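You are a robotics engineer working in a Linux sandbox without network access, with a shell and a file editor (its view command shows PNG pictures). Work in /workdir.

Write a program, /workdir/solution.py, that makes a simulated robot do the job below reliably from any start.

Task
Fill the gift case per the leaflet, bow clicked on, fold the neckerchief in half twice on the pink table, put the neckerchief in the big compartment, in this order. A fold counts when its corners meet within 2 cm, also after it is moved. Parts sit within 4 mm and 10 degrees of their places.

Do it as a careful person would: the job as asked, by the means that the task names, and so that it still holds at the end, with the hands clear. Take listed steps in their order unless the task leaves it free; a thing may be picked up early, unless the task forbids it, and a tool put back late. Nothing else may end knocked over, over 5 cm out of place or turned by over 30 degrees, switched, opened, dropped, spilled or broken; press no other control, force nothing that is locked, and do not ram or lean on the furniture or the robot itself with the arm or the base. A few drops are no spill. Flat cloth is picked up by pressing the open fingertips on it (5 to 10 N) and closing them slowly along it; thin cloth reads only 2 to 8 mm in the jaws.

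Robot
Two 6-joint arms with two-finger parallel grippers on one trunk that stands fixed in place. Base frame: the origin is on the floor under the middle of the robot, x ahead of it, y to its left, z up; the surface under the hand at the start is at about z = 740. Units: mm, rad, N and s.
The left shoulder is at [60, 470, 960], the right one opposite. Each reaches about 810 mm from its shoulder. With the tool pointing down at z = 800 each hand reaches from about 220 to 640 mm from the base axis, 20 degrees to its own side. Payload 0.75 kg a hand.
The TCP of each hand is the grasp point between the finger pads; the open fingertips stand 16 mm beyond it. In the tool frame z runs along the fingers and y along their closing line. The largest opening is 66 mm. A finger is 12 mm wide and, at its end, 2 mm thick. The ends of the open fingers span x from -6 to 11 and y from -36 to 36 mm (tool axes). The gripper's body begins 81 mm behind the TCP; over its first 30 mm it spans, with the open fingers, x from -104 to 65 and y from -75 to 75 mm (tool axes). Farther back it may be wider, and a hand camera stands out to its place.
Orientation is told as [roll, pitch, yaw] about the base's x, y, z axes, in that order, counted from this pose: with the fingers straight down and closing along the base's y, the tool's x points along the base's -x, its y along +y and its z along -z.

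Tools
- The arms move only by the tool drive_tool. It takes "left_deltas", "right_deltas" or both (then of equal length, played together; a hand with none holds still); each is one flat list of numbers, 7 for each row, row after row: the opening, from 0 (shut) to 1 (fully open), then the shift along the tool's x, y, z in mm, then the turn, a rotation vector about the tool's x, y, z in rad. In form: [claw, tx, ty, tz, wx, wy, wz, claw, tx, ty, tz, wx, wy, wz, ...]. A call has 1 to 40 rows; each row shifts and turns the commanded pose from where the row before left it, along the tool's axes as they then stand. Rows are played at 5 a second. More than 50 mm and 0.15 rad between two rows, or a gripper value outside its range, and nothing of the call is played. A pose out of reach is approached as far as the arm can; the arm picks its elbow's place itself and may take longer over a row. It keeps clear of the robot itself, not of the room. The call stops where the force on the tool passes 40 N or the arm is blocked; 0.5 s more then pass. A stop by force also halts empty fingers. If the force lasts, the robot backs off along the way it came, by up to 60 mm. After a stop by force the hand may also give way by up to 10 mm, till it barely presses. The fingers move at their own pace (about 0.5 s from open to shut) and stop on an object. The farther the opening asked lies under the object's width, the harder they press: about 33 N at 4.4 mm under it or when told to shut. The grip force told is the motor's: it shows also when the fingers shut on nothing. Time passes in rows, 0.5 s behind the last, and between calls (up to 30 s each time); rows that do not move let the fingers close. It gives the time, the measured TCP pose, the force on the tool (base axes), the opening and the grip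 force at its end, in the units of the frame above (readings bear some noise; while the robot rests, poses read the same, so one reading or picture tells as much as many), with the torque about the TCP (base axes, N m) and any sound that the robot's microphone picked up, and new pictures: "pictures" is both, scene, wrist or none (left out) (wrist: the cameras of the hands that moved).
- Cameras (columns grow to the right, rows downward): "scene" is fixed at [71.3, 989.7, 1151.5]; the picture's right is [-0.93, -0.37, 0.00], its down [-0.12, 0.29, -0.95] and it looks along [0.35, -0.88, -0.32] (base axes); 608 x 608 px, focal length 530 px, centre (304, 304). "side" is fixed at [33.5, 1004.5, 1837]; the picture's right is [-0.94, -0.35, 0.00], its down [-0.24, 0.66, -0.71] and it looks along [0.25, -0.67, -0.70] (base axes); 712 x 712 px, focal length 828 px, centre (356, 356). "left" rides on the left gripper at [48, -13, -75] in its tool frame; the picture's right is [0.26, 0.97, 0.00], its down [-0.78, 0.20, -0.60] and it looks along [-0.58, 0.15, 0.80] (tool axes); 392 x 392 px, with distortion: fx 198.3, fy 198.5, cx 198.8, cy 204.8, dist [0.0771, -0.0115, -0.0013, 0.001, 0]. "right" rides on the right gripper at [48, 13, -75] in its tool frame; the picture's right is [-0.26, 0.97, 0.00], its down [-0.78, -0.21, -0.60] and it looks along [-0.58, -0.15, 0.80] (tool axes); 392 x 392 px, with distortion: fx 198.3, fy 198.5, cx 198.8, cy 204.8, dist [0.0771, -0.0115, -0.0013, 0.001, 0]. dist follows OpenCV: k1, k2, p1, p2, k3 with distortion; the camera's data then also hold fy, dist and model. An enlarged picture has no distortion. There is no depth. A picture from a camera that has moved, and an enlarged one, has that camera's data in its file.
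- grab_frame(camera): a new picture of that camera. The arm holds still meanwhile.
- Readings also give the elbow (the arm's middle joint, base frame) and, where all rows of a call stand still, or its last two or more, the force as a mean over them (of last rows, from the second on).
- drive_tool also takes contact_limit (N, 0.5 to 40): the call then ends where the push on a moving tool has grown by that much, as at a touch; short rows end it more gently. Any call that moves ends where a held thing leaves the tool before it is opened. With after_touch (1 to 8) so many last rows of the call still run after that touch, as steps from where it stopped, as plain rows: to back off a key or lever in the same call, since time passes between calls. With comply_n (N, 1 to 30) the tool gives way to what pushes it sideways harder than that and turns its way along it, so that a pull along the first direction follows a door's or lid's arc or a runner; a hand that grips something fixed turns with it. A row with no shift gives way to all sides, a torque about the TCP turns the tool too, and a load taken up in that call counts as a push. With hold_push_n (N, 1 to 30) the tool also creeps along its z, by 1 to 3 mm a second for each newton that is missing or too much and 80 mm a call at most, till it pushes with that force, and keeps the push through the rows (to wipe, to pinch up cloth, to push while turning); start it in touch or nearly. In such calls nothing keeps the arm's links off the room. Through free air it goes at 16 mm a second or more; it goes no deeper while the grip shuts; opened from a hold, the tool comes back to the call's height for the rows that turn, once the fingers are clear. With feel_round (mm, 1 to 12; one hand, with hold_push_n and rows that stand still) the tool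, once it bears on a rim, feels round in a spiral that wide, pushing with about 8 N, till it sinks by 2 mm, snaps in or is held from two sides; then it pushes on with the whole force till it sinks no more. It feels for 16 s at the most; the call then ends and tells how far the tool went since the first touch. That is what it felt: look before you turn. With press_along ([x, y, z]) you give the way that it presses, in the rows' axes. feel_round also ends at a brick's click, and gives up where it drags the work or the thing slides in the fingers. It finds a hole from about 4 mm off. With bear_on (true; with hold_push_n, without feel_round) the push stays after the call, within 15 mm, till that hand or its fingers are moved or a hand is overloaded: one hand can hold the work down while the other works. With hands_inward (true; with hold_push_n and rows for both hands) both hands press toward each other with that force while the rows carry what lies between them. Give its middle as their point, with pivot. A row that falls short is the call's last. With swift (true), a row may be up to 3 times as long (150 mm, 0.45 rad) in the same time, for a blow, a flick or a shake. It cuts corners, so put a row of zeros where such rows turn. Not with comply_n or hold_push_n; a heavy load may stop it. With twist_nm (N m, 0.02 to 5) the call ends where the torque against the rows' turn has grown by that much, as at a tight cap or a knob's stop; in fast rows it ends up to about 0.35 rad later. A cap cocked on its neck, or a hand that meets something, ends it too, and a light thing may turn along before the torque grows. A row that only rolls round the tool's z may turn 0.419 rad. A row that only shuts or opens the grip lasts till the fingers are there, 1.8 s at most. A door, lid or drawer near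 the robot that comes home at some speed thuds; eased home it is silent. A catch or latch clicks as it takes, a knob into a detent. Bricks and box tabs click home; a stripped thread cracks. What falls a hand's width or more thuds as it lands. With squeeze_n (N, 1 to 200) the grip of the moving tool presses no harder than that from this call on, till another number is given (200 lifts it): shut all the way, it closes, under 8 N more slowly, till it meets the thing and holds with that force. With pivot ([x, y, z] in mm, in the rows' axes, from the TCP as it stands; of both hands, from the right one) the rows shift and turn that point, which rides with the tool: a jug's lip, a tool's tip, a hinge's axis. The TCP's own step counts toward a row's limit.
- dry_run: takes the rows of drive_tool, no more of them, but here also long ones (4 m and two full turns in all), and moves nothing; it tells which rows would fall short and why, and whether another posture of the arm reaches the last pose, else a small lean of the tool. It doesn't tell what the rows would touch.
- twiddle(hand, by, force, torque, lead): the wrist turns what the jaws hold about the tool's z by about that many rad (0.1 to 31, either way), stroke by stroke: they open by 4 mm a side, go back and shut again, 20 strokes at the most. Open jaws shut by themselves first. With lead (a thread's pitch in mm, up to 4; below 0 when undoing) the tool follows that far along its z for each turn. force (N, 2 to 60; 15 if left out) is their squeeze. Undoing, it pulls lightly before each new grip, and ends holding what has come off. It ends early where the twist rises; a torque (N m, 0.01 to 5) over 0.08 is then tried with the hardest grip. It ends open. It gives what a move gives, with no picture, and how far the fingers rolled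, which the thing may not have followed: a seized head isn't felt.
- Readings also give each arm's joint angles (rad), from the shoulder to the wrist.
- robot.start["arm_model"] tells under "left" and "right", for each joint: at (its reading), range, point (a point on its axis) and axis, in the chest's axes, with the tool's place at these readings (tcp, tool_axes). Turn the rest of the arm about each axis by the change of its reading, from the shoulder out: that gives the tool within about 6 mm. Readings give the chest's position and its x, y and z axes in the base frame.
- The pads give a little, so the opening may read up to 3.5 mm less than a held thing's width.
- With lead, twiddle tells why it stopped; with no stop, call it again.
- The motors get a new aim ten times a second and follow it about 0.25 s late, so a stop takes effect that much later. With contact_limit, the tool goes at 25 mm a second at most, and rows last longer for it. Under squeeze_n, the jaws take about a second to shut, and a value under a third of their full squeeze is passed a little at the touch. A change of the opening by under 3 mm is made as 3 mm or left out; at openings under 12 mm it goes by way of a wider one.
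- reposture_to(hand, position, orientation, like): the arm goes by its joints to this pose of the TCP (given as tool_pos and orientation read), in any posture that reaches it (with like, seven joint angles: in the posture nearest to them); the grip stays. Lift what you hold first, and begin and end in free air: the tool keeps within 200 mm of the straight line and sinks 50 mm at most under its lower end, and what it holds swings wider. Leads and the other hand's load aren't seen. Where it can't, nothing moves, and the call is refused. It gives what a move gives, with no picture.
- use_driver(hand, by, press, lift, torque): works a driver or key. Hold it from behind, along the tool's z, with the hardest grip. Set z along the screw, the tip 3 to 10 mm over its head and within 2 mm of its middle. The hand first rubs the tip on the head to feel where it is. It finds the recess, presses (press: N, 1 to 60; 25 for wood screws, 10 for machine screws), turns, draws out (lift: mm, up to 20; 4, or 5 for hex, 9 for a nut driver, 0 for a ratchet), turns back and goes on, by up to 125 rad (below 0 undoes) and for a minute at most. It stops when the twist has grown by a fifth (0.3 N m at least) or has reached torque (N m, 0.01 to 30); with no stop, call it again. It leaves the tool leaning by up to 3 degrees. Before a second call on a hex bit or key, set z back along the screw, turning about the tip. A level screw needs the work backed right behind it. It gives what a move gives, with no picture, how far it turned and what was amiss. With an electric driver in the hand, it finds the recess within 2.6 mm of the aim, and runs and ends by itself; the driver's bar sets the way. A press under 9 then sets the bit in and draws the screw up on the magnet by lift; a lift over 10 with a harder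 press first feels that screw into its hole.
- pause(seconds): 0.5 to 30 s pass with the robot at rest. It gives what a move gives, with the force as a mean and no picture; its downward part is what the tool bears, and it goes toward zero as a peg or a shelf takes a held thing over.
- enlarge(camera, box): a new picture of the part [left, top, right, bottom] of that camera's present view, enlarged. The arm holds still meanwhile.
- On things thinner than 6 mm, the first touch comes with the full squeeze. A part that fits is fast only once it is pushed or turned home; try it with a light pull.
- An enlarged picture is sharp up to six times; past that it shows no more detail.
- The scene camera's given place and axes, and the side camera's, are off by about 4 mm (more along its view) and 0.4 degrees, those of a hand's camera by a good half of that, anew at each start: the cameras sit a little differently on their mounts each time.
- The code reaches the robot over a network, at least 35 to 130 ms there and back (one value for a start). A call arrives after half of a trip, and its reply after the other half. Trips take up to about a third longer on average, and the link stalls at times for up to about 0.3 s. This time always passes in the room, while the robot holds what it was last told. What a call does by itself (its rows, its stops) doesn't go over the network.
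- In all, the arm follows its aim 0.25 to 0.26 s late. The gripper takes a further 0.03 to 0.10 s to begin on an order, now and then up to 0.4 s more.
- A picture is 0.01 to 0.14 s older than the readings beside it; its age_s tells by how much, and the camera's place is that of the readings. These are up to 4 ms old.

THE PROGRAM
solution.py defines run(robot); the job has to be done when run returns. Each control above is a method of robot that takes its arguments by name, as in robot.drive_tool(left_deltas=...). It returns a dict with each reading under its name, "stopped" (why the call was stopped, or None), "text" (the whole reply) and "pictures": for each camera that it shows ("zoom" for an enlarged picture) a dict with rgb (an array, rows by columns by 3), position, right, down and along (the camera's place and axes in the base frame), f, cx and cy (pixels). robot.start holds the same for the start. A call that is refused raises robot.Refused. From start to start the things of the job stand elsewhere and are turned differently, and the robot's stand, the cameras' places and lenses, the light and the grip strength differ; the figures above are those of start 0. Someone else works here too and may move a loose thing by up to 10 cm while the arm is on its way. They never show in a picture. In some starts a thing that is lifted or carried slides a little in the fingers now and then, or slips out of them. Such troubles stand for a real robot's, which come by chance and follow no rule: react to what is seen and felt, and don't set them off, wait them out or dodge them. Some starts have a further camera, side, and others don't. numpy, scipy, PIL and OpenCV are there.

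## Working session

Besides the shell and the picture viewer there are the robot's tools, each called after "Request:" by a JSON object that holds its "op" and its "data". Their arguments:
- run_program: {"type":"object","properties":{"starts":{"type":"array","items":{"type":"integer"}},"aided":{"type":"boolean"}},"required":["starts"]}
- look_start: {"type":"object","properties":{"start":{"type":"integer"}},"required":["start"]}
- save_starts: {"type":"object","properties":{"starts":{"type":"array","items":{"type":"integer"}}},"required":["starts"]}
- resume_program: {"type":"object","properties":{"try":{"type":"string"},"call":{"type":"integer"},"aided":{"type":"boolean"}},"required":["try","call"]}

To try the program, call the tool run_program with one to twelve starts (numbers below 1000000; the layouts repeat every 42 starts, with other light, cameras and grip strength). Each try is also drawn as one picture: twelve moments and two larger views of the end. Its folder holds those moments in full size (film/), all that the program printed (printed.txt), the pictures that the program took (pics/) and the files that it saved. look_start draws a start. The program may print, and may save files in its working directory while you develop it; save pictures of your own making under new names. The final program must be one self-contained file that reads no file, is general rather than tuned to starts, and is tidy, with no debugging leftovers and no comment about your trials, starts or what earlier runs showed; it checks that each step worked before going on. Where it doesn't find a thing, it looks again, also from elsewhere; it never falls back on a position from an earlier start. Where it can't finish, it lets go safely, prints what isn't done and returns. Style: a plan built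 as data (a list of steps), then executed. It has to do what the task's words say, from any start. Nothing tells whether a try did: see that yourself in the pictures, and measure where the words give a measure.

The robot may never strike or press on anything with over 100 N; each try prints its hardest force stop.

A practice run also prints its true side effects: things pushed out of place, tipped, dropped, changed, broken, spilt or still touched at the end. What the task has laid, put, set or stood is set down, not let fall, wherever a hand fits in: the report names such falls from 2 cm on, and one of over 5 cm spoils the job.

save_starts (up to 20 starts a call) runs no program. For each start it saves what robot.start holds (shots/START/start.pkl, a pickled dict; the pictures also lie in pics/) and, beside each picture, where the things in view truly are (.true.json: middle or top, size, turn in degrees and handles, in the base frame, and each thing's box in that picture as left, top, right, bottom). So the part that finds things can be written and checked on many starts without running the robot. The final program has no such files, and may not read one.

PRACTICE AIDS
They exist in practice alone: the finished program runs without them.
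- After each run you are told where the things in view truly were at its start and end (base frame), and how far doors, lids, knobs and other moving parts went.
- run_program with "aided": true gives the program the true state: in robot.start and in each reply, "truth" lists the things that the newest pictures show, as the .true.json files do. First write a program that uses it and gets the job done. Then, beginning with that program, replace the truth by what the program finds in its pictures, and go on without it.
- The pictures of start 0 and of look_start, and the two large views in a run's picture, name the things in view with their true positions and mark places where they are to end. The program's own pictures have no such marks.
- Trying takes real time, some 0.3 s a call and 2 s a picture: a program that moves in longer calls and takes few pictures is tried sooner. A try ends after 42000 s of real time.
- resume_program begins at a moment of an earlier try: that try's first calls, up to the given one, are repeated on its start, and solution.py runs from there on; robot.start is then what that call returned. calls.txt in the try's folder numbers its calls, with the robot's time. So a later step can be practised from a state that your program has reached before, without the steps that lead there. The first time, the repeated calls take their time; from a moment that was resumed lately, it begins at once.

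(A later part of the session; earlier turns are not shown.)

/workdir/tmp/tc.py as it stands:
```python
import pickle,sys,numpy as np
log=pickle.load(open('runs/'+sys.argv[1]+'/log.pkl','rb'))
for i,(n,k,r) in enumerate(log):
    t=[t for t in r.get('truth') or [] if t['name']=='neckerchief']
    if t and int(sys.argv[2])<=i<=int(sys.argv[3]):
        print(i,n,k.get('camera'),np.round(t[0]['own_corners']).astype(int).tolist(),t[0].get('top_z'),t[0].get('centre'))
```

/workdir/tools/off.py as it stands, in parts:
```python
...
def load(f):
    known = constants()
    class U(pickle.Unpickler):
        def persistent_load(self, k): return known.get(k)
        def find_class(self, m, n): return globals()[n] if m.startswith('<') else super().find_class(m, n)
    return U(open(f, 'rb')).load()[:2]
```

```bash
cd /workdir && awk '/STEP first fold/{n++} /STEP swing/{exit} n>=1' runs/125_start97/out.txt | grep -v settle | cut -c1-220 | head -50; cat src/s8_parts.py
```

```text
449 STEP first fold
449 CHECKPOINT step12 366
453 PLACE [ 286. -145.]
461 candidate neckerchief [ 422.8 -116.6  740. ] -0.00 0.80
461 STAGE [-22.3 175.5] -2.62
470 touch right [1.  1.1 2.1] [ 3.4 -4.3  1. ] [-1.2 -1.3  7. ]
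482 candidate neckerchief [ 489.  -269.5  740. ] -0.00 0.78
482 STAGE [0.8 4.1] 0.06
487 CORNER right [[-2,-1,0]]
494 CORNER left [[1,-1,0]]
502 touch right [ 0.3 -0.1  0.3] [-2.6 -0.4 -0.3] [-0.6 -0.9 17.9]
511 touch left [-1.6  2.3  1. ] [ -0.6   9.  -10.2] [ 0.6 -3.1 15.2]
511 CHECKPOINT press1 401
514 SHUT [(1.8, 6.2), (1.8, 2.7)]
518 UPr1 [[-2,-12,6]]
518 TEST ['r', 'l'] [(1.6, 13.3), (1.2, 12.5)]
518 HELD1 [[-2,-12,6]] [[2,12,7]]
519 AT50_1 [[-3,-13,6]]
522 AT120_1 [[-2,-13,6]]
525 AT210_1 [[-1,-14,5]]
525 SEEN left [[-5,0,0]]
525 SEEN right [[-10,-4,0]]
528 SEEN left [[-1,0,0]]
528 SEEN right [[-3,-3,0]]
533 SEEN left [[1,0,0]]
533 SEEN right [[-2,-5,0]]
538 CHECKPOINT over1 429
545 REL1 gap 49 xy 49 [[-49,-4,1],[-23,3,5]] [-9,-1] 20 0.41
558 OUTLINE [ 388.9 -240.9] 94.89 [336.6 129.2] [134.9 348.8]
558 CHECKPOINT fold1 439


# ---------------------------------------------------------------------------------------------
# The parts and how they are found
# ---------------------------------------------------------------------------------------------

QUARTER = np.pi / 2


def spins(count, span=2 * np.pi):
    return np.arange(count) * span / count


class Kind:
    """A sort of part.  It is held across its y axis, with the fingertips at the grip.

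    A plate that lies flat is first taken by its edges: (width, turn of the hand, places along its x).
    A printed part bears writing so far over its middle, and none as far the other way.
    """

    def __init__(self, name, shape, colour, symmetry, width, grip, squeeze,
                 rocking=0.002, edges=None, writing=0, fall=QUARTER):
        self.name, self.shape, self.colour, self.symmetry = name, shape, colour, symmetry
        self.width, self.grip, self.squeeze, self.edges, self.writing = width, grip, squeeze, edges, writing
        self.slip = np.array([1, 0.05 + 5 * rocking, 1, rocking, 0.025 + rocking, rocking])
        self.standing, self.lying = (raised(turn, -apply(turn, shape.points)[:, 2].min())
                                     for turn in (np.eye(4), frame(turn=(fall, 0, 0))))

    def lies_flat(self, pose):
        return bool(self.edges) and abs(pose[2, 1]) > 0.85

    def width_in(self, held):
        """How wide the part is between the fingers, given its pose in the hand."""
        return self.edges[0] if self.lies_flat(held) else self.width


LONG = Kind("long divider", LONG_DIVIDER, "ply", 2, 5, (22, 0, 2), 30, edges=(38, 0, (65, -65, 75, -75, 85, -85)))
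SHORT = Kind("short divider", SHORT_DIVIDER, "ply", 2, 4, (0, 0, 2), 30, edges=(53, QUARTER, (0,)))
GREETING = Kind("greeting card", CARD, "card", 2, 2, (0, 0, 3), 30, edges=(50, QUARTER, (0,)), writing=13)
SOAP = Kind("soap box", Shape([(centred(38, 38, 78), "green")]), "green", 4, 38, (0, 0, 15), 12, writing=-22.5)
INCENSE = Kind("incense box", Shape([(centred(38, 38, 78), "blue")]), "blue", 4, 38, (0, 0, 15), 12, writing=-22.5)
ROSE = Kind("rose water bottle", bottle("rose", "gold"), "rose", 24, 24.8, (0, 0, 25), 25)
AMBER = Kind("amber oil bottle", bottle("amber", "black"), "amber", 24, 24.8, (0, 0, 25), 25)
RIBBON = Kind("red bow", BOW, "red", 8, 38, (0, 0, -5), 25, rocking=0.04, fall=0.84)


# Fingertip places (ahead of the case, aside from it, height) and turns of the hand.
LOOKOUTS = ((-50, 40, 930, -0.2), (-120, -10, 865, -1.5), (40, 210, 980, -1.6), (50, 420, 990, -1.5),
            (-130, 250, 920, -1.0), (-60, 260, 980, 0.4))


def look_round(world, arm):
    """Views of this arm's half of the table; the case and the fingers in them calibrate the arm."""
    sign, case, views = np.sign(SHOULDERS[arm.side][1]), world.case.pose(), []
    make_way(world, arm)
    arm.grip = FULL_OPENING
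    for x, y, z, yaw in LOOKOUTS:
        travel(world, arm, within_reach(arm, hand_at((case[0, 3] + x, case[1, 3] + sign * y, z), sign * yaw)))
        view = world.picture(arm.side)
        world.track(world.case, [view], np.zeros(6))
        world.fit([view], arm.hand)
        views.append(view.keep())
    return views


def find_case(world):
    views = [world.first_views[name] for name in world.fixed_cameras + list(world.arms)]
    world.case = world.add("gift case", CASE)
    facing_leaflet = np.radians(np.arange(-80, 81, 10))
    for _ in range(2):
        candidates = TableMap(views).find(CASE, ["cream", "wood"], np.eye(4), facing_leaflet, 2)
        if world.identify(world.case, views[:-2], candidates * 3, on_table(20, 0.12)):
            return
        for arm in world.arms.values():
            park(world, arm)
        views = [world.picture(name) for name in world.fixed_cameras + list(world.arms)]
    raise Trouble("the gift case is not to be seen")


def free_slots(world, part):
    """The rack slots that the part can stand in, as (rack, pose in it)."""
    row = (-54, -18, 18, 54)
    shape, offsets = {LONG: (LONG_RACK, [0]), SHORT: (SHORT_RACK, row), GREETING: (SHORT_RACK, row)}.get(part.kind, (0, ()))
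    taken = [other.pose() for other in world.parts if other is not part and other in world.things]
    slots = [(rack, frame((0, y, FLOOR - part.shape.low[2]))) for rack in world.racks if rack.shape is shape for y in offsets]
    return [(rack, pose) for rack, pose in slots if all(norm((rack.pose() @ pose - other)[:3, 3]) > 15 for other in taken)]


def colour_share(world, views, part, pose):
    """How much of the part's colour shows where it would be seen at that pose."""
    seen = []
    for view in views:
        outline = Outline(view, part.shape, pose, world.scene(part) + view.arms, 60)
        if len(outline):
            inside = outline.pixels - 1.8 * outline.normals
            seen += list(view.chance(inside[None], part.kind.colour, "table")[0])
    return np.sum(seen) / (len(seen) + 10)


def loose_candidates(table, kind, level):
    """Where a part of that kind may stand or lie at that level, as (score, pose)."""
    yaws = spins(36 // kind.symmetry, 2 * np.pi / kind.symmetry)
    standing = table.find(kind.shape, [kind.colour], kind.standing, yaws, 4, level)
    if kind.symmetry in (4, 8):
        standing += [(score, pose @ yawed(np.pi / kind.symmetry)) for score, pose in standing[:1]]
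    lying = table.find(kind.shape, [kind.colour], kind.lying, spins(36), 6, level)
    return standing + [(0.8 * score, pose) for score, pose in lying]


def find_part(world, part, table, levels=frozenset(LEVELS.values())):
    """Searches the racks' slots, the whole table top and what lies at the given levels over it."""
    kind = part.kind
    taken = [other.pose()[:3, 3] for other in world.parts if other is not part and other in world.things]
    racked = [rack.pose() @ pose for rack, pose in free_slots(world, part)]
    racked = [(colour_share(world, table.views, part, pose) - 0.2, pose) for pose in racked]
    if racked and world.identify(part, table.views, [max(racked, key=lambda entry: entry[0])], on_table(1, 0.01)):
        return True
    loose = [(score, pose) for level in (0, *levels) for score, pose in loose_candidates(table, kind, level)
             if all(norm(pose[:2, 3] - place[:2]) > 20 for place in taken)
             and any(distance(arm, pose) < 780 for arm in world.arms.values())]
    return world.identify(part, table.views, loose, on_table(5, 0.3 if kind.symmetry == 4 else 0.12))


def read_writing(part, view):
    """Tells the top of a fallen part from its bottom."""
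    pose, writing = part.pose(), part.kind.writing
    if writing and abs(pose[2, 1]) > 0.85:
        strip = block(np.arange(-10, 10, 0.5), [part.shape.high[1] * pose[2, 1]], np.arange(-2, 2, 0.5))
        right, wrong = (sample(view.rgb, view.project(apply(pose, strip + height * UP))[None])[..., 1].std()
                        for height in (writing, -writing))
        note("WRITING", right, wrong)  # DEV
        if wrong > 1.5 * right:
            part.put(None, pose @ frame(turn=(0, np.pi, 0)), on_table(2, 0.05))
            raise Trouble("it lies the other way round")


def survey(world):
    world.racks, world.parts, world.things = [], [], []
    find_case(world)
    views = [world.first_views[name] for name in world.fixed_cameras]
    for side in ("right", "left"):
        views += look_round(world, world.arms[side])
    views[:len(world.fixed_cameras)] = [world.picture(name) for name in world.fixed_cameras]
    take_stock(world, views)


def search_for_parts(world):
    """Looks round again for the parts that have gone missing."""
    for side in ("left", "right"):
        missing = [part for part in world.parts if part not in world.things]
        if missing:
            views = look_round(world, world.arms[side]) + [world.picture(name) for name in world.fixed_cameras]
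            table = TableMap(views, world.scene()[2:])
            for part in missing:
                find_part(world, part, table)


def take_stock(world, views):
    table = TableMap(views, world.scene()[2:])
    for name, shape, colour, yaws, spread in (("leaflet", LEAFLET, "paper", np.radians(np.arange(-40, 41, 4)), 15),
                                              ("long rack", LONG_RACK, "rack", spins(18, np.pi), 6),
                                              ("short rack", SHORT_RACK, "rack", spins(18, np.pi), 6),
                                              ("neckerchief", CLOTH, "purple", spins(15, QUARTER), 8)):
        node = world.add(name, shape)
        if shape is CLOTH:
            world.cloth, node.layers = node, 1
        candidates = table.find(LEAFLET_FOOT if shape is LEAFLET else shape, [colour], np.eye(4), yaws)
        if not world.identify(node, views, candidates, on_table(spread, 0.08)):
            note("MISSING", name)  # DEV
            continue
        if colour == "rack":
            world.racks.append(node)
        table = TableMap(views, world.scene()[2:])
        node.loosen(on_table(0.5, 0.003))
    for kind in (SOAP, INCENSE, ROSE, AMBER, RIBBON, SHORT, SHORT, SHORT, GREETING, LONG):
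        part = world.add(kind.name, kind.shape)
        part.kind, part.place = kind, None
        world.parts.append(part)
        find_part(world, part, table, levels=())
    compare(world)  # DEV
```

```bash
cd /workdir && cat src/s9_assembly.py
```

```text
# ---------------------------------------------------------------------------------------------
# Filling the case
# ---------------------------------------------------------------------------------------------

class Place:
    """Where a part belongs in the case, or rests in another holder.

    The way in leads through the given offsets from there, with the hand stirring by so many mm
    along x and y.
    """

    def __init__(self, local, way, stir=(0, 0), clicks=False, holder=None):
        self.local, self.way = local, np.array(way, float)
        self.stir, self.clicks, self.holder, self.height = stir, clicks, holder, way[0][2] + 5

    def pose(self, world, offset=(0, 0, 0)):
        return (self.holder or world.case).pose() @ frame(offset) @ self.local

    def offsets(self):
        pace = 0.5 if any(self.stir) else 4.0
        steps = np.vstack([np.linspace(a, b, int((a - b)[2] / pace) + 2)[1:] for a, b in zip(self.way, self.way[1:])])
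        angles = np.arange(len(steps) - 2)
        steps[:-2, :2] += np.c_[np.cos(angles), np.sin(angles)] * self.stir
        return steps


def strain(arm, pose, lift):
    """How awkward a pose is for the arm; infinite if it, or the pose so much higher, is out of reach."""
    lean = np.arccos(np.clip(-pose[2, 2], -1, 1))
    if lean > 1.25:
        return np.inf
    leeway = arm.leeway(pose)
    if leeway < 0.04 or not arm.reaches(raised(pose, lift)):
        return np.inf
    return lean + 0.05 / leeway + abs(arm.tool.readings_at(pose)) @ (0, 0, 0, 0.1, 0, 0.08)


def best_turn(room, kind, pose, grasp, slack, lift):
    """Of the tool poses that the part's symmetry allows for a grasp: (cost, pose) of the best."""
    options = [pose @ yawed(angle) @ grasp for angle in spins(kind.symmetry)]
    best, points = (np.inf, None), finger_points(kind.width_in(inv(grasp)) + slack)
    for cost, option in sorted(((strain(room.arm, o, lift), o) for o in options), key=lambda entry: entry[0]):
        if cost >= best[0]:
            break
        gap = min(room.gap(apply(option, points), 15), room.arm_gap(option) - 6)
        if gap > 1 and cost + 2 / gap < best[0]:
            best = cost + 2 / gap, option
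    return best


def plan_grasp(world, part, goal, lift):
    """The best (arm, tool pose) to take a part so that it can be set down at the goal."""
    kind, start, best = part.kind, part.pose(), (np.inf, None, None)
    for arm in [arm for arm in world.arms.values() if not arm.held]:
        room, later = (Room(world, arm, [part], alone) for alone in (not world.other(arm).held, True))
        for tilt in np.radians(sorted(range(-150, 151, 5), key=abs)):
            grasp = hand_at(kind.grip, 0, -tilt)
            leans = [np.arccos(np.clip(-(pose @ grasp)[2, 2], -1, 1)) for pose in (start, goal) if pose[2, 2] > 0.9]
            if sum(leans) < best[0]:
                setting = best_turn(later, kind, goal, grasp, 8, lift)[0]
                if setting < best[0]:
                    taking, pose = best_turn(room, kind, start, grasp, 18, 25)
                    if setting + taking < best[0]:
                        best = setting + taking, arm, pose
    note("PLAN", part.name, best[0])  # DEV
    return best[1:]


def plan_edge_grasp(world, part):
    """The best (arm, tool pose) to take a plate that lies flat."""
    kind, options = part.kind, [(np.inf, None, None)]
    for arm in world.arms.values():
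        room = Room(world, arm, [part, TABLE], alone=True)
        for x, flip, lean in itertools.product(kind.edges[2], spins(2), np.linspace(-0.6, 0.6, 9)):
            grasp = inv(kind.lying) @ on_top(hand_at((x, 0, 0), kind.edges[1] + flip, lean), 2)
            cost, pose = best_turn(room, kind, part.pose(), grasp, 18, 25)
            options.append((cost, arm, pose))
    return min(options, key=lambda option: option[0])[1:]


def around(node, margin):
    low, high = node.shape.low - margin, node.shape.high + margin
    return apply(node.pose(), block(*zip(low, high)))


def sight_landmarks(world, arm, views):
    """Brings the case, and with it the arm's calibration, up to date."""
    world.track(world.case, views, on_table(0.8, 0.006))
    for node in world.racks + [part for part in world.parts if part.place and part.kind in (LONG, SHORT)]:
        world.fit(views, node, 0.55)
    if not arm.held:
        world.fit([view for view in views if view.camera.name == arm.side], arm.hand, 0.55)


def check_loose_parts(world, views):
    """Finds those parts again that have been moved."""
    gone = [part for part in world.parts if part in world.things and not part.parent
            and world.fit(views, part, np.inf) < UNSEEN - 0.05]
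    if gone:
        note("GONE", [part.name for part in gone])  # DEV
        for part in gone:
            world.forget(part)
        table = TableMap(views, world.scene()[2:])
        for part in gone:
            find_part(world, part, table)


def take(world, part, arm, pose):
    """Picks the part up with the hand at that pose, or takes it over from the other hand."""
    if arm is None:
        if not part.parent:
            world.forget(part)
        raise Trouble("no way to grasp it")
    note("take", part.name, arm.side, np.degrees(joints_for(arm.side, pose)), np.degrees(np.arccos(-pose[2, 2])))  # DEV
    kind, grasp, giver = part.kind, inv(part.pose()) @ pose, world.other(arm)
    width, back = kind.width_in(inv(grasp)), unit(UP - pose[2, 1] * pose[:3, 1])
    clear = ((apply(part.pose(), part.shape.points) - apply(pose, FINGERTIP)) @ back).max() + 14
    make_way(world, arm)
    arm.grip = min(width + 18, FULL_OPENING)
    travel(world, arm, within_reach(arm, frame(back * max(clear + 25, TABLE_Z + 135 - pose[2, 3])) @ pose))
    views = world.pictures(arm)
    sight_landmarks(world, arm, views)
    check_loose_parts(world, views)
    if part not in world.things or norm((part.pose() @ grasp - pose)[:3, 3]) > 8:
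        raise Trouble("it has been moved")
    travel(world, arm, within_reach(arm, frame(back * clear) @ pose))
    views = world.pictures(arm, around(part, 25))
    sight_landmarks(world, arm, views)
    if not world.track(part, views, (1.5, 1.5, 1.5, 0.03, 0.03, 0.02) if giver.held else on_table(2, 0.05)):
        world.forget(part)
        raise Trouble("it is not where it was")
    compare(world, [part.name])  # DEV
    if not giver.held:
        read_writing(part, views[-1])
    if norm(turn_of(inv(pose) @ part.pose() @ grasp)) > 0.2 or norm((part.pose() @ grasp - pose)[:3, 3]) > 10:
        raise Trouble("it has been moved")
    pose = part.pose() @ grasp
    arm.settle(frame(back * (clear - 9)) @ pose, 1.6)
    arm.settle(pose, 1.5, height=1.5)
    if kind.lies_flat(part.pose()):
        arm.move(raised(pose, -3), step=3)
        arm.push(-3 * UP)
    arm.set_grip(0, squeeze_n=kind.squeeze)
    note("gripped", arm.tool.opening, arm.squeeze, arm.force)  # DEV
    if abs(arm.tool.opening - width + 1) > 4.5 or arm.tool.opening < 0.3:
        arm.set_grip(min(width + 18, FULL_OPENING))
        arm.move(within_reach(arm, frame(back * clear) @ pose))
        raise Trouble("the fingers missed it")
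    held = inv(grasp)
    held[[0, 2], 3] = (inv(arm.pose()) @ part.pose())[[0, 2], 3]
    part.put(arm.tool, held, kind.slip + (0.5, 0.25, 0.5, 0.013, 0.015, 0.013))
    part.place, arm.held = None, part
    if giver.held:
        giver.held = None
        giver.set_grip(FULL_OPENING)
        giver.move(giver.pose() @ frame((0, 0, -50)))
        park(world, giver)
    else:
        arm.move(raised(arm.pose(), 20))


def hold_out(world, arm):
    """Turns a plate that is held by its edges half way up, so that the other hand can take it by its faces."""
    grasp = inv(arm.held.local())

    def cost(pose):
        return strain(arm, pose @ grasp, 40) + sum(strain(world.other(arm), pose @ hand_at((0, 0, 0), yaw), 40)
                                                   for yaw in spins(2))

    offers = [frame((340, 0, TABLE_Z + 160), (0, 0, yaw)) @ frame(turn=(roll, 0, 0))
              for yaw in spins(18) for roll in (0.78, -0.78)]
    travel(world, arm, min(offers, key=cost) @ grasp)


def sight_held(world, arm, place):
    """Measures the held part and its place together."""
    part = arm.held
    views = world.pictures(arm, np.r_[around(part, 5), apply(place.pose(world), centred(70, 70, 30))])
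    sight_landmarks(world, arm, views)
    if arm.tool.opening < 0.3 or not world.track(part, views, part.kind.slip):
        raise Trouble("it is not in the hand")
    note("held", world.belief.mean[part.slots] * [1, 1, 1, 57, 57, 57])  # DEV
    compare(world, [part.name])  # DEV


def misfit(world, part, place):
    """How far the part is off its place: (shift, angle)."""
    pose = inv(place.pose(world)) @ part.pose()
    turns = spins(120 if part.kind.symmetry > 8 else part.kind.symmetry)
    return place.local[:3, :3] @ pose[:3, 3], min(norm(turn_of(yawed(angle) @ pose)) for angle in turns)


def insert(world, arm, place):
    """One try at leading the held part into its place; tells whether it is in."""
    part, kind = arm.held, arm.held.kind
    pose = best_turn(Room(world, arm), kind, place.pose(world), inv(part.local()), 8, place.height)[1]
    if pose is None:
        raise Trouble("its place is out of reach")
    spin = inv(place.pose(world)) @ pose @ part.local()

    def tool_at(*offset):
        return place.pose(world, offset) @ spin @ inv(part.local())

    def height():
        return misfit(world, part, place)[0][2]

    travel(world, arm, within_reach(arm, tool_at(0, 0, place.height + 6)))
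    sight_held(world, arm, place)
    arm.settle(tool_at(*place.way[0]), point=part.local()[:3, 3])
    arm.heard = ""
    arm.follow([arm.tool.readings_at(tool_at(*offset)) for offset in place.offsets()])
    note("entered", (arm.pose() - tool_at(*place.way[-1]))[:3, 3], arm.force)  # DEV
    entered = height() < place.way[-1, 2] + 4.5
    if entered:
        sight_held(world, arm, place)
        shift, angle = misfit(world, part, place)
        note("misfit", shift, np.degrees(angle))  # DEV
        if any(place.stir):
            entered = norm(shift[:2]) < 3 and shift[2] < place.way[-1, 2] + 5 and angle * part.shape.radius < 4
        else:
            arm.settle(tool_at(0, 0, 3), 1.0, part.local()[:3, 3])
    if entered:
        arm.move(tool_at(0, 0, -1.5), step=4)
        note("down", (arm.pose() - tool_at(0, 0, 0))[:3, 3], arm.force, arm.heard)  # DEV
        entered = height() < 4
    if place.clicks:
        for force in (10, 16, 22, 28, 34):
            if entered and not arm.heard:
                arm.push(-force * UP)
                note("push", force, height(), arm.force, arm.heard)  # DEV
        entered = bool(arm.heard)
        arm.move(raised(arm.pose(), 0.5))
    if not entered:
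        note("RETRY", part.name)  # DEV
        arm.move(within_reach(arm, raised(arm.pose(), place.height - height())), step=5)
    return entered


def withdraw(arm, opening, height):
    """Opens the fingers and draws them straight up, till their tips are at that height."""
    arm.set_grip(min(opening, FULL_OPENING))
    arm.move(within_reach(arm, raised(arm.pose(), max(0, height - apply(arm.pose(), FINGER_POINTS)[:, 2].min()))))


def seat(world, arm, place):
    """Sets the held part into the place, lets go and measures where it has ended; in doubt, from a second spot too."""
    part, spread = arm.held, (1.5, 1.5, 1.5, 0.02, 0.02, 0.02)
    if not any(insert(world, arm, place) for _ in range(5)):
        raise Trouble("it does not go in")
    width, arm.held = part.kind.width_in(part.local()), None
    part.put(None, part.pose(), spread)
    withdraw(arm, width + 9, around(part, 0)[:, 2].max() + 15)
    parent, released = None if place.holder else world.case, part.pose()
    for _ in range(2):
        views = world.pictures(arm, around(part, 30))
        sight_landmarks(world, arm, views)
        part.put(parent, inv(parent.pose()) @ released if parent else released, np.zeros(6))
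        seen = world.track(part, views, spread)
        shift, angle = misfit(world, part, place)
        note("SEATED", part.name[:5], seen, shift, np.degrees(angle), "true", true_misfit(part, place))  # DEV
        if seen and norm(shift) < 3.3 and angle < 0.13:
            part.place = parent and place
            return
        arm.grip = FULL_OPENING
        travel(world, arm, within_reach(arm, raised(arm.pose(), 30) @ yawed(-0.5 * np.sign(arm.tool.joints[5]))))
    if not seen:
        world.forget(part)


def resting_places(world, arm):
    """Free rack slots and spots on the table where the held part could be set down."""
    part, room = arm.held, Room(world, arm, alone=True)
    for rack, pose in free_slots(world, part):
        yield Place(pose, [(0, 0, 16), (0, 0, 5)], (1.5, 1.5), holder=rack)
    ground = world.add("table", None)
    circle = turned([(r, TABLE_Z + 14) for r in np.arange(0, part.shape.high[0] + 60, 15)])
    spots = block(np.arange(290, 560, 20), world.case.pose()[1, 3] + np.arange(-300, 460, 20), [0])
    for spot in sorted(spots, key=lambda spot: abs(norm((spot - SHOULDERS[arm.side])[:2]) - 430)):
        if room.gap(circle + spot) > 10:
            for stance, yaw in itertools.product((part.kind.standing, raised(part.kind.lying, 3)), spins(16)):
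                yield Place(frame(spot + TABLE_Z * UP, (0, 0, yaw)) @ stance, [(0, 0, 16), (0, 0, 9)], holder=ground)


def let_go(world):
    """Sets down what the hands hold, and takes them clear."""
    put_cloth_down(world)
    for arm in world.arms.values():
        part = arm.held
        if part and arm.tool.opening < max(0.3, part.kind.width_in(part.local()) - 6):
            world.forget(part)
            part = arm.held = None
        if part:
            make_way(world, arm)
            room = Room(world, arm)
            place = next((place for place in resting_places(world, arm)
                          if best_turn(room, part.kind, place.pose(world), inv(part.local()), 8, 30)[0] < 3), None)
            if place is None:
                raise Trouble("there is no room to set it down")
            seat(world, arm, place)
        elif arm.tip()[2] < TABLE_Z + 105:
            withdraw(arm, arm.tool.opening + 10, TABLE_Z + 110)
        if not arm.in_step and not arm.held:
            arm.resync()


def fit_part(world, kind, place):
    """Fetches a part of that kind and sets it into the place."""
    parts = [part for part in world.parts if part.kind is kind and not part.place]
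    if not any(part in world.things for part in parts):
        search_for_parts(world)
    parts = [part for part in parts if part in world.things]
    if not parts:
        raise Trouble("it is not to be seen")
    part = min(parts, key=lambda part: norm(misfit(world, part, place)[0]))
    if kind.lies_flat(part.pose()):
        arm, pose = plan_edge_grasp(world, part)
        take(world, part, arm, pose)
        hold_out(world, arm)
    arm, pose = plan_grasp(world, part, place.pose(world), place.height)
    take(world, part, arm, pose)
    seat(world, arm, place)
    if not part.place:
        raise Trouble("it does not sit right")


def draw_case_near(world):
    """Where the clip is at the very end of the arm's reach, pulls the case up to 3 cm nearer."""
    card, case = next(part for part in world.parts if part.kind is GREETING), world.case.pose()
    arm = min(world.arms.values(), key=lambda a: norm(card.pose()[:3, 3] - SHOULDERS[a.side]))
    excess = norm((apply(case, (PIN_X, CLIP_Y, 0)) - arm.tool.mount.pose()[:3, 3])[:2]) - 655
    handle = np.array([-112, 103.5 * np.sign(SHOULDERS[arm.side][1]), 0])
    room, hull = Room(world, arm, [world.case], alone=True), surface_points(CASE, 15) + (0, 0, 10)
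    pulls = [unit(handle) * length for length in (30, 24, 18, 12) if length < excess]
    pulls = [pull for pull in pulls if room.gap(apply(case, hull + pull)) > 7]
    grasp = hand_at(handle + (0, 0, 22), 0)
    if not pulls or not arm.reaches(case @ grasp) or room.gap(apply(case @ grasp, finger_points(24))) < 4:
        return
    make_way(world, arm)
    arm.grip = 24
    travel(world, arm, raised(case @ grasp, 30))
    arm.settle(raised(case @ grasp, 20), 2.0)
    arm.move(case @ grasp)
    arm.set_grip(0, squeeze_n=30)
    arm.move(case @ frame(pulls[0]) @ inv(case) @ arm.pose(), step=4)
    world.case.anchor = world.case.anchor @ frame(pulls[0])
    arm.set_grip(18)
    arm.move(raised(arm.pose(), 60))
    world.track(world.case, world.pictures(arm, around(world.case, 20)), on_table(4, 0.03))
    note("PULLED", inv(case) @ world.case.pose()[:, 3])  # DEV
```

```bash
cd /workdir && awk '/STEP short/{n++} n>=3' runs/125_start89/out.txt | grep -v -E "settle|candidate gift" | cut -c1-200 | tail -n +42 | head -60; ls runs/125_start89/pics | wc -l; python3 tmp/tc.py 125_start97 401 445; python3 - <<'E'
import pickle
log=pickle.load(open('/workdir/runs/125_start97/log.pkl','rb'))
for i in range(401,436):
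    n,k,r=log[i]
    if n=='drive_tool': print(i,r['time_s'],r['left_opening'],r['left_finger_force'],r['right_opening'],r['left_tool_pos'],r['right_tool_pos'])
E
```

```text
short divider: no way to grasp it
321 TROUBLE no way to grasp it
326 candidate short divider [471.  344.2 772. ] -0.00 0.91
326 held [ 1.3 -0.   0.1  0.3  0.4 -0. ]
326 ERR short [ 2.1 -0.6 -0. ] 29 MISSING []
330 entered [-0.   0.3  0.4] [ 0.5 -0.3  1.1]
330 candidate short divider [469.7 342.2 754.3] -0.00 0.91
330 held [ 1.1 -0.   0.2  0.4  0.6 -0. ]
330 ERR short [ 1.7 -0.6  0.3] 45 MISSING []
330 misfit [-0.3 -0.2  9.3] 0.22
334 down [1.1 0.5 0.1] [-1.3  0.2  1.5] 
336 candidate short divider [471.3 342.7 741.8] -0.00 0.95
336 SEATED short True [ 1.3  0.3 -3.2] 0.90 true [-399.   -62.3 -743. ] yaw -101.0 tilt 90 case [397.0, 65.0] -90.0
339 candidate short divider [471.4 342.7 741.9] -0.00 0.96
339 SEATED short True [ 1.4  0.3 -3.1] 0.81 true [-399.   -62.3 -743. ] yaw -101.0 tilt 90 case [397.0, 65.0] -90.0
342 take short divider left [-22.   37.2  96.6  11.   50.5  60.5] 9.31
348 candidate short divider [471.3 342.7 741.8] -0.00 0.96
348 ERR short [ 2.6 -0.1 -0.2] 11 MISSING []
356 gripped 51.70 21.20 [-1.8  0.3  3.2]
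364 PLAN short divider inf
short divider: no way to grasp it
364 TROUBLE no way to grasp it
370 candidate short divider [472.  340.8 771.1] -0.00 0.90
370 held [ 0.9  0.  -0.1  0.3 -0.1  0. ]
370 ERR short [2.2 0.  0.1] -29 MISSING []
374 entered [-1.7  0.5 -1. ] [-1.8  1.   1.5]
374 candidate short divider [467.9 342.2 753.1] -0.00 0.91
374 held [ 0.7 -0.   0.   0.4  0.1  0. ]
374 ERR short [ 2.2 -0.6  0.1] -26 MISSING []
374 misfit [-2.1 -0.2  8.1] 0.28
378 down [ 0.2  0.5 -0.7] [-2.4  1.6  1.2] 
380 candidate short divider [470.3 343.  741.9] -0.00 0.95
380 SEATED short True [ 0.3  0.6 -3.1] 0.92 true [-400.   -61.4 -743. ] yaw 0.0 tilt 90 case [397.0, 65.0] -90.0
380 take short divider left [-22.   37.2  96.8  10.9  50.6  60.7] 9.34
386 candidate short divider [470.3 342.9 741.8] -0.00 0.95
386 ERR short [ 2.5 -1.1 -0.2] -0 MISSING []
394 gripped 51.70 21.30 [0.8 0.2 8.3]
402 PLAN short divider inf
short divider: no way to grasp it
402 TROUBLE no way to grasp it
407 candidate short divider [469.2 346.  770.4] -0.00 0.89
407 held [ 1.   0.  -0.1  0.  -0.1  0.4]
407 ERR short [ 1.5 -0.   0.4] -11 MISSING []
411 entered [-1.5  0.9 -0.3] [-3.   1.6  0.8]
411 candidate short divider [468.4 343.3 753.6] -0.00 0.89
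411 held [ 0.9  0.  -0.2  0.1 -0.1  0.4]
411 ERR short [ 1.7 -0.8 -0.4] -20 MISSING []
411 misfit [-1.6  0.6  8.6] 0.33
415 down [-1.  -1.1 -2.5] [-3.7  1.4  2.5] 
418 candidate short divider [469.3 341.2 741.9] -0.00 0.96
418 SEATED short True [-0.7 -1.4 -3.1] 0.97 true [-401.   -63.7 -743. ] yaw -29.0 tilt 90 case [397.0, 65.0] -90.0
420 candidate short divider [469.4 341.2 741.9] -0.00 0.96
420 SEATED short True [-0.6 -1.4 -3.1] 0.90 true [-401.   -63.7 -743. ] yaw -29.0 tilt 90 case [397.0, 65.0] -90.0
423 take short divider left [-22.2  37.1  96.9  10.9  50.4  60. ] 9.28
429 candidate short divider [469.3 341.2 741.8] -0.00 0.96
429 ERR short [ 2.5 -0.7 -0.2] 29 MISSING []
436 gripped 51.70 21.10 [-0.7  0.8  9.3]
445 STOP ['stopped in row 23 (left hand): the held thing left the tool; the commanded pose is now the measured one']
short divider: the arm was stopped
445 TROUBLE the arm was stopped
310
401 drive_tool None [[284, -138, 740], [359, -470, 740], [690, -396, 740], [616, -64, 740]] 740.0 [487.0, -267.0, 740.0]
402 drive_tool None [[290, -142, 744], [369, -462, 748], [668, -396, 740], [588, -65, 740]] 757.0 [465.0, -270.0, 741.0]
403 drive_tool None [[290, -142, 744], [369, -462, 748], [668, -396, 740], [588, -66, 740]] 757.0 [465.0, -270.0, 741.0]
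404 drive_tool None [[305, -142, 770], [372, -460, 773], [665, -399, 740], [588, -68, 740]] 773.0 [465.0, -270.0, 744.0]
405 grab_frame side [[303, -142, 770], [372, -459, 774], [665, -399, 740], [589, -68, 740]] 774.0 [465.0, -270.0, 744.0]
406 grab_frame side [[305, -141, 770], [372, -459, 774], [665, -399, 740], [589, -68, 740]] 774.0 [465.0, -270.0, 744.0]
407 drive_tool None [[304, -138, 792], [371, -462, 794], [650, -403, 740], [573, -71, 740]] 794.0 [453.0, -274.0, 750.0]
408 grab_frame side [[305, -138, 792], [371, -462, 794], [650, -403, 740], [572, -72, 740]] 794.0 [453.0, -274.0, 749.0]
409 drive_tool None [[297, -102, 863], [364, -425, 864], [576, -400, 740], [527, -64, 740]] 864.0 [408.0, -252.0, 777.0]
410 grab_frame side [[295, -101, 862], [364, -425, 864], [573, -400, 740], [526, -63, 740]] 864.0 [407.0, -252.0, 777.0]
411 drive_tool None [[296, -101, 956], [365, -424, 953], [502, -403, 740], [445, -68, 740]] 956.0 [371.0, -254.0, 831.0]
412 grab_frame side [[296, -100, 956], [365, -424, 953], [501, -403, 740], [441, -68, 740]] 956.0 [370.0, -255.0, 831.0]
413 grab_frame right [[296, -100, 956], [365, -424, 953], [497, -403, 740], [437, -68, 740]] 956.0 [368.0, -254.0, 832.0]
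414 grab_frame left [[297, -101, 956], [365, -424, 953], [491, -403, 740], [428, -69, 740]] 956.0 [364.0, -255.0, 831.0]
415 grab_frame side [[297, -100, 956], [365, -424, 953], [488, -402, 740], [422, -69, 740]] 956.0 [361.0, -255.0, 831.0]
416 grab_frame side [[297, -100, 956], [365, -424, 953], [489, -404, 740], [419, -71, 740]] 956.0 [360.0, -257.0, 830.0]
417 drive_tool None [[258, -109, 918], [324, -432, 918], [480, -405, 740], [410, -73, 740]] 918.0 [331.0, -263.0, 806.0]
418 grab_frame right [[256, -110, 918], [324, -432, 918], [481, -405, 740], [406, -73, 740]] 918.0 [330.0, -264.0, 806.0]
419 grab_frame left [[258, -110, 917], [324, -432, 918], [480, -404, 740], [404, -73, 740]] 918.0 [329.0, -263.0, 805.0]
420 grab_frame side [[256, -109, 918], [324, -433, 918], [479, -403, 740], [402, -72, 740]] 918.0 [329.0, -263.0, 805.0]
421 grab_frame side [[255, -111, 917], [324, -433, 918], [479, -404, 740], [402, -73, 740]] 918.0 [328.0, -264.0, 805.0]
422 drive_tool None [[297, -102, 880], [370, -424, 879], [478, -404, 740], [399, -73, 740]] 880.0 [341.0, -261.0, 784.0]
423 drive_tool None [[346, -91, 842], [418, -416, 843], [475, -403, 740], [400, -71, 740]] 843.0 [366.0, -255.0, 769.0]
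424 grab_frame right [[346, -91, 842], [418, -416, 843], [476, -403, 740], [400, -71, 740]] 843.0 [367.0, -255.0, 769.0]
425 grab_frame left [[346, -91, 842], [418, -416, 843], [475, -403, 740], [400, -71, 740]] 843.0 [367.0, -255.0, 769.0]
426 grab_frame side [[347, -91, 842], [418, -416, 843], [476, -403, 740], [400, -71, 740]] 843.0 [367.0, -255.0, 769.0]
427 grab_frame side [[346, -91, 842], [418, -416, 843], [476, -403, 740], [400, -71, 740]] 843.0 [367.0, -255.0, 769.0]
428 drive_tool None [[375, -84, 800], [450, -406, 798], [468, -402, 740], [428, -65, 740]] 800.0 [389.0, -244.0, 753.0]
429 drive_tool None [[392, -79, 770], [464, -401, 769], [468, -401, 740], [435, -62, 740]] 770.0 [397.0, -239.0, 746.0]
430 drive_tool None [[391, -80, 748], [467, -401, 751], [468, -401, 740], [436, -63, 740]] 759.0 [397.0, -240.0, 743.0]
431 drive_tool None [[393, -77, 742], [467, -395, 761], [468, -401, 740], [439, -62, 740]] 761.0 [397.0, -239.0, 743.0]
432 drive_tool None [[392, -77, 741], [445, -403, 745], [468, -401, 740], [439, -62, 740]] 760.0 [397.0, -238.0, 743.0]
433 drive_tool None [[392, -77, 741], [445, -403, 745], [468, -401, 740], [439, -62, 740]] 760.0 [397.0, -238.0, 743.0]
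434 grab_frame side [[392, -77, 741], [445, -403, 745], [468, -401, 740], [439, -62, 740]] 760.0 [397.0, -238.0, 743.0]
435 drive_tool None [[392, -77, 741], [445, -403, 745], [468, -401, 740], [439, -62, 740]] 760.0 [397.0, -238.0, 743.0]
436 drive_tool None [[392, -77, 741], [445, -403, 745], [468, -401, 740], [439, -62, 740]] 760.0 [397.0, -238.0, 743.0]
437 grab_frame right [[392, -77, 741], [445, -403, 745], [468, -401, 740], [439, -62, 740]] 760.0 [397.0, -238.0, 743.0]
438 drive_tool None [[392, -77, 741], [445, -403, 745], [468, -401, 740], [439, -62, 740]] 760.0 [397.0, -238.0, 743.0]
439 grab_frame right [[392, -77, 741], [445, -403, 745], [468, -401, 740], [439, -62, 740]] 760.0 [397.0, -238.0, 743.0]
440 drive_tool None [[392, -77, 741], [445, -403, 745], [468, -401, 740], [439, -62, 740]] 760.0 [397.0, -238.0, 743.0]
441 drive_tool None [[390, -77, 742], [445, -403, 745], [468, -401, 740], [439, -62, 740]] 758.0 [397.0, -238.0, 742.0]
442 drive_tool None [[390, -75, 743], [445, -401, 745], [468, -400, 740], [440, -61, 740]] 758.0 [397.0, -237.0, 742.0]
443 drive_tool None [[390, -75, 743], [445, -401, 745], [468, -400, 740], [440, -61, 740]] 758.0 [397.0, -237.0, 742.0]
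444 drive_tool None [[582, -255, 742], [265, -347, 746], [269, -369, 740], [600, -305, 740]] 759.0 [422.0, -280.0, 742.0]
445 drive_tool None [[584, -280, 742], [258, -332, 746], [260, -354, 740], [596, -332, 740]] 759.0 [422.0, -285.0, 742.0]
401 510.6 34.3 0.2 34.2 [297.5, -154.3, 764.6] [363.7, -453.0, 756.3]
402 514.0 1.8 2.7 1.8 [291.5, -156.3, 762.6] [365.2, -450.9, 757.0]
403 515.4 1.6 12.9 1.6 [291.3, -156.3, 762.7] [365.2, -450.9, 757.0]
404 517.6 1.2 12.5 1.6 [307.4, -152.3, 783.8] [369.8, -450.2, 782.7]
407 519.3 1.2 12.7 1.6 [307.4, -149.9, 805.9] [369.2, -453.4, 803.2]
409 522.0 1.2 13.2 1.6 [298.8, -112.1, 877.4] [362.6, -418.0, 872.9]
411 525.0 1.2 12.2 1.6 [298.4, -110.5, 970.3] [363.8, -418.4, 961.8]
417 527.8 1.2 12.7 1.6 [258.2, -119.8, 931.8] [322.6, -426.4, 927.1]
422 530.6 1.2 12.4 1.6 [300.8, -112.1, 893.8] [368.4, -416.9, 887.9]
423 533.1 1.2 12.3 1.6 [349.9, -102.2, 856.8] [416.2, -407.9, 852.5]
428 536.0 1.2 12.4 1.6 [380.2, -94.1, 814.6] [448.3, -396.6, 807.3]
429 538.1 1.2 11.9 1.6 [396.9, -90.4, 786.2] [462.1, -391.1, 777.9]
430 539.3 1.2 12.4 1.6 [397.2, -91.7, 767.0] [465.0, -391.0, 760.1]
431 540.3 6.3 0.1 7.4 [398.2, -91.0, 767.1] [465.1, -391.1, 758.3]
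432 542.9 6.4 0.1 7.4 [395.8, -82.4, 788.8] [465.2, -391.4, 782.6]
433 544.9 6.4 0.1 7.4 [387.3, -49.9, 864.8] [466.8, -393.4, 867.6]
435 550.3 6.4 0.1 7.4 [319.4, 594.2, 975.9] [466.8, -393.4, 868.1]
```

View /workdir/runs/125_start89/film.png

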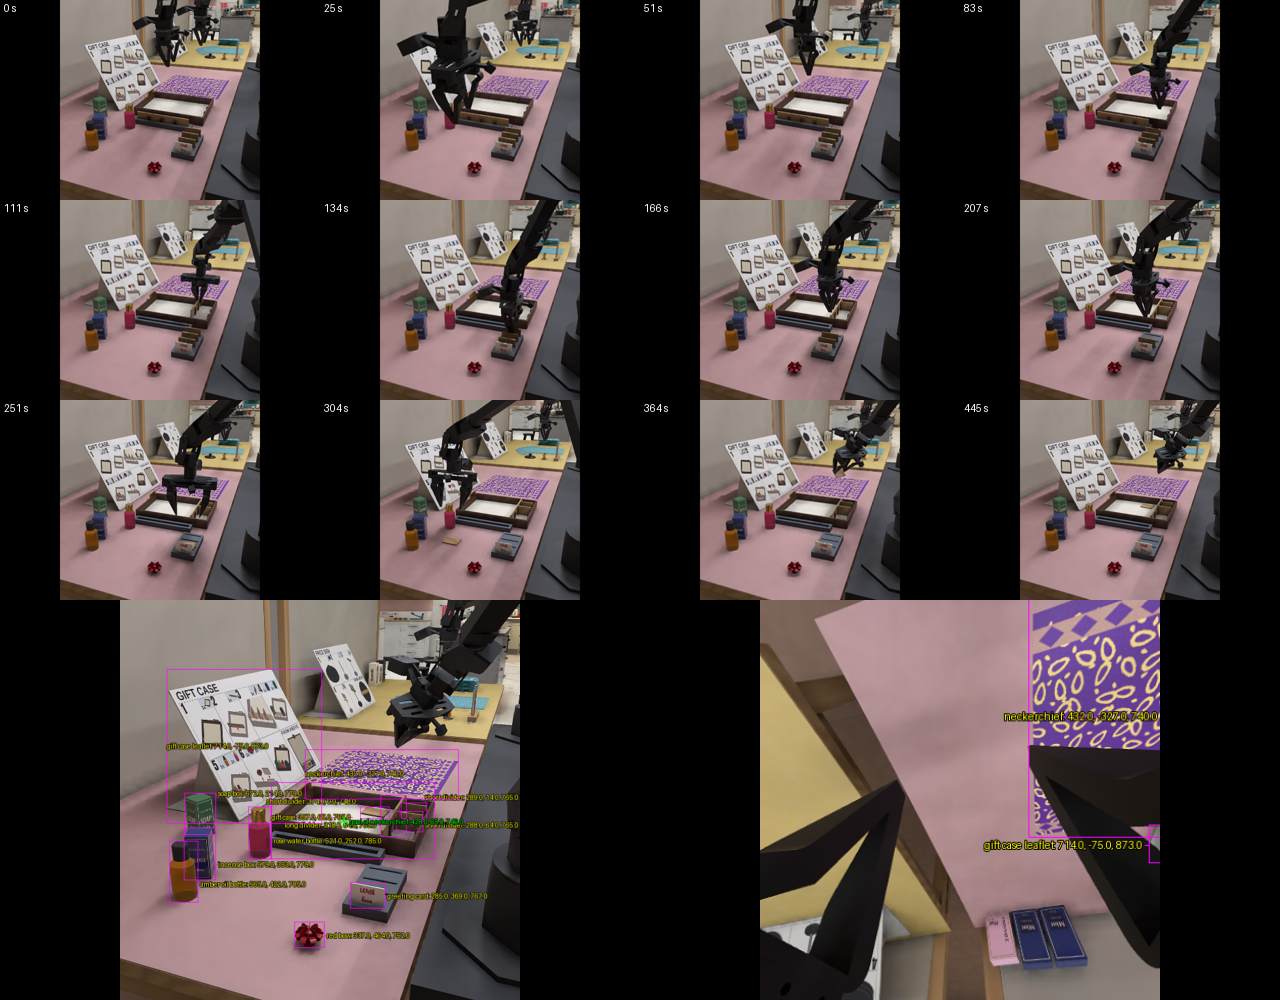

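```bash
cd /workdir && cat tools/crop.py; grep -nE "^ *(40[89]|41[0-9]|42[0-9]|43[0-4])\b" runs/125_start97/calls.txt | cut -c1-110 | head -5; ls runs/125_start97/pics | grep -v json | tail -62 | head -32 | tr '\n' ' '
```

```text
import cv2,numpy as np,json,sys
d='runs/%s/pics/'%sys.argv[1]; P=np.array(eval(sys.argv[2]),float); R=float(sys.argv[3]); ims=[]
for f in sys.argv[4:]:
    im=cv2.imread(d+f+'.png')
    if 'side' in f or 'scene' in f:
        j=json.load(open(d+'000_'+f.split('_')[1]+'.json')); j=j.get('camera',j) if isinstance(j.get('camera'),dict) else j
        q=P-j['position']; z=q@j['along']; u=(j['cx']+j['f']*(q@j['right'])/z,j['cy']+j['f']*(q@j['down'])/z); w=int(2*R*j['f']/z)
        im=cv2.getRectSubPix(im,(w,w),u)
    ims.append(cv2.resize(im,(330,330),interpolation=cv2.INTER_CUBIC))
ims+=[ims[0]*0]*(-len(ims)%4 if len(ims)>4 else 0)
cv2.imwrite('tmp/m.png',np.vstack([np.hstack(ims[i:i+4]) for i in range(0,len(ims),4)]))
408:408 519.4 s grab_frame
409:409 522.0 s drive_tool
410:410 522.1 s grab_frame
411:411 525.0 s drive_tool
412:412 525.1 s grab_frame
443_side.png 444_side.png 446_side.png 449_side.png 451_side.png 452_right.png 453_left.png 454_side.png 455_side.png 457_right.png 458_left.png 459_side.png 460_side.png 463_right.png 464_left.png 465_side.png 466_side.png 473_side.png 477_right.png 479_right.png 491_right.png 493_right.png 502_right.png 505_right.png 507_right.png 508_side.png 510_left.png 511_side.png 523_side.png 528_side.png 529_side.png 531_side.png 
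```

```bash
cd /workdir && python3 tools/crop.py 125_start97 360,-220,800 260 449_side 451_side 455_side 460_side 465_side 473_side 452_right 453_left 457_right 458_left 463_right 464_left
```

```text
(no output)
```

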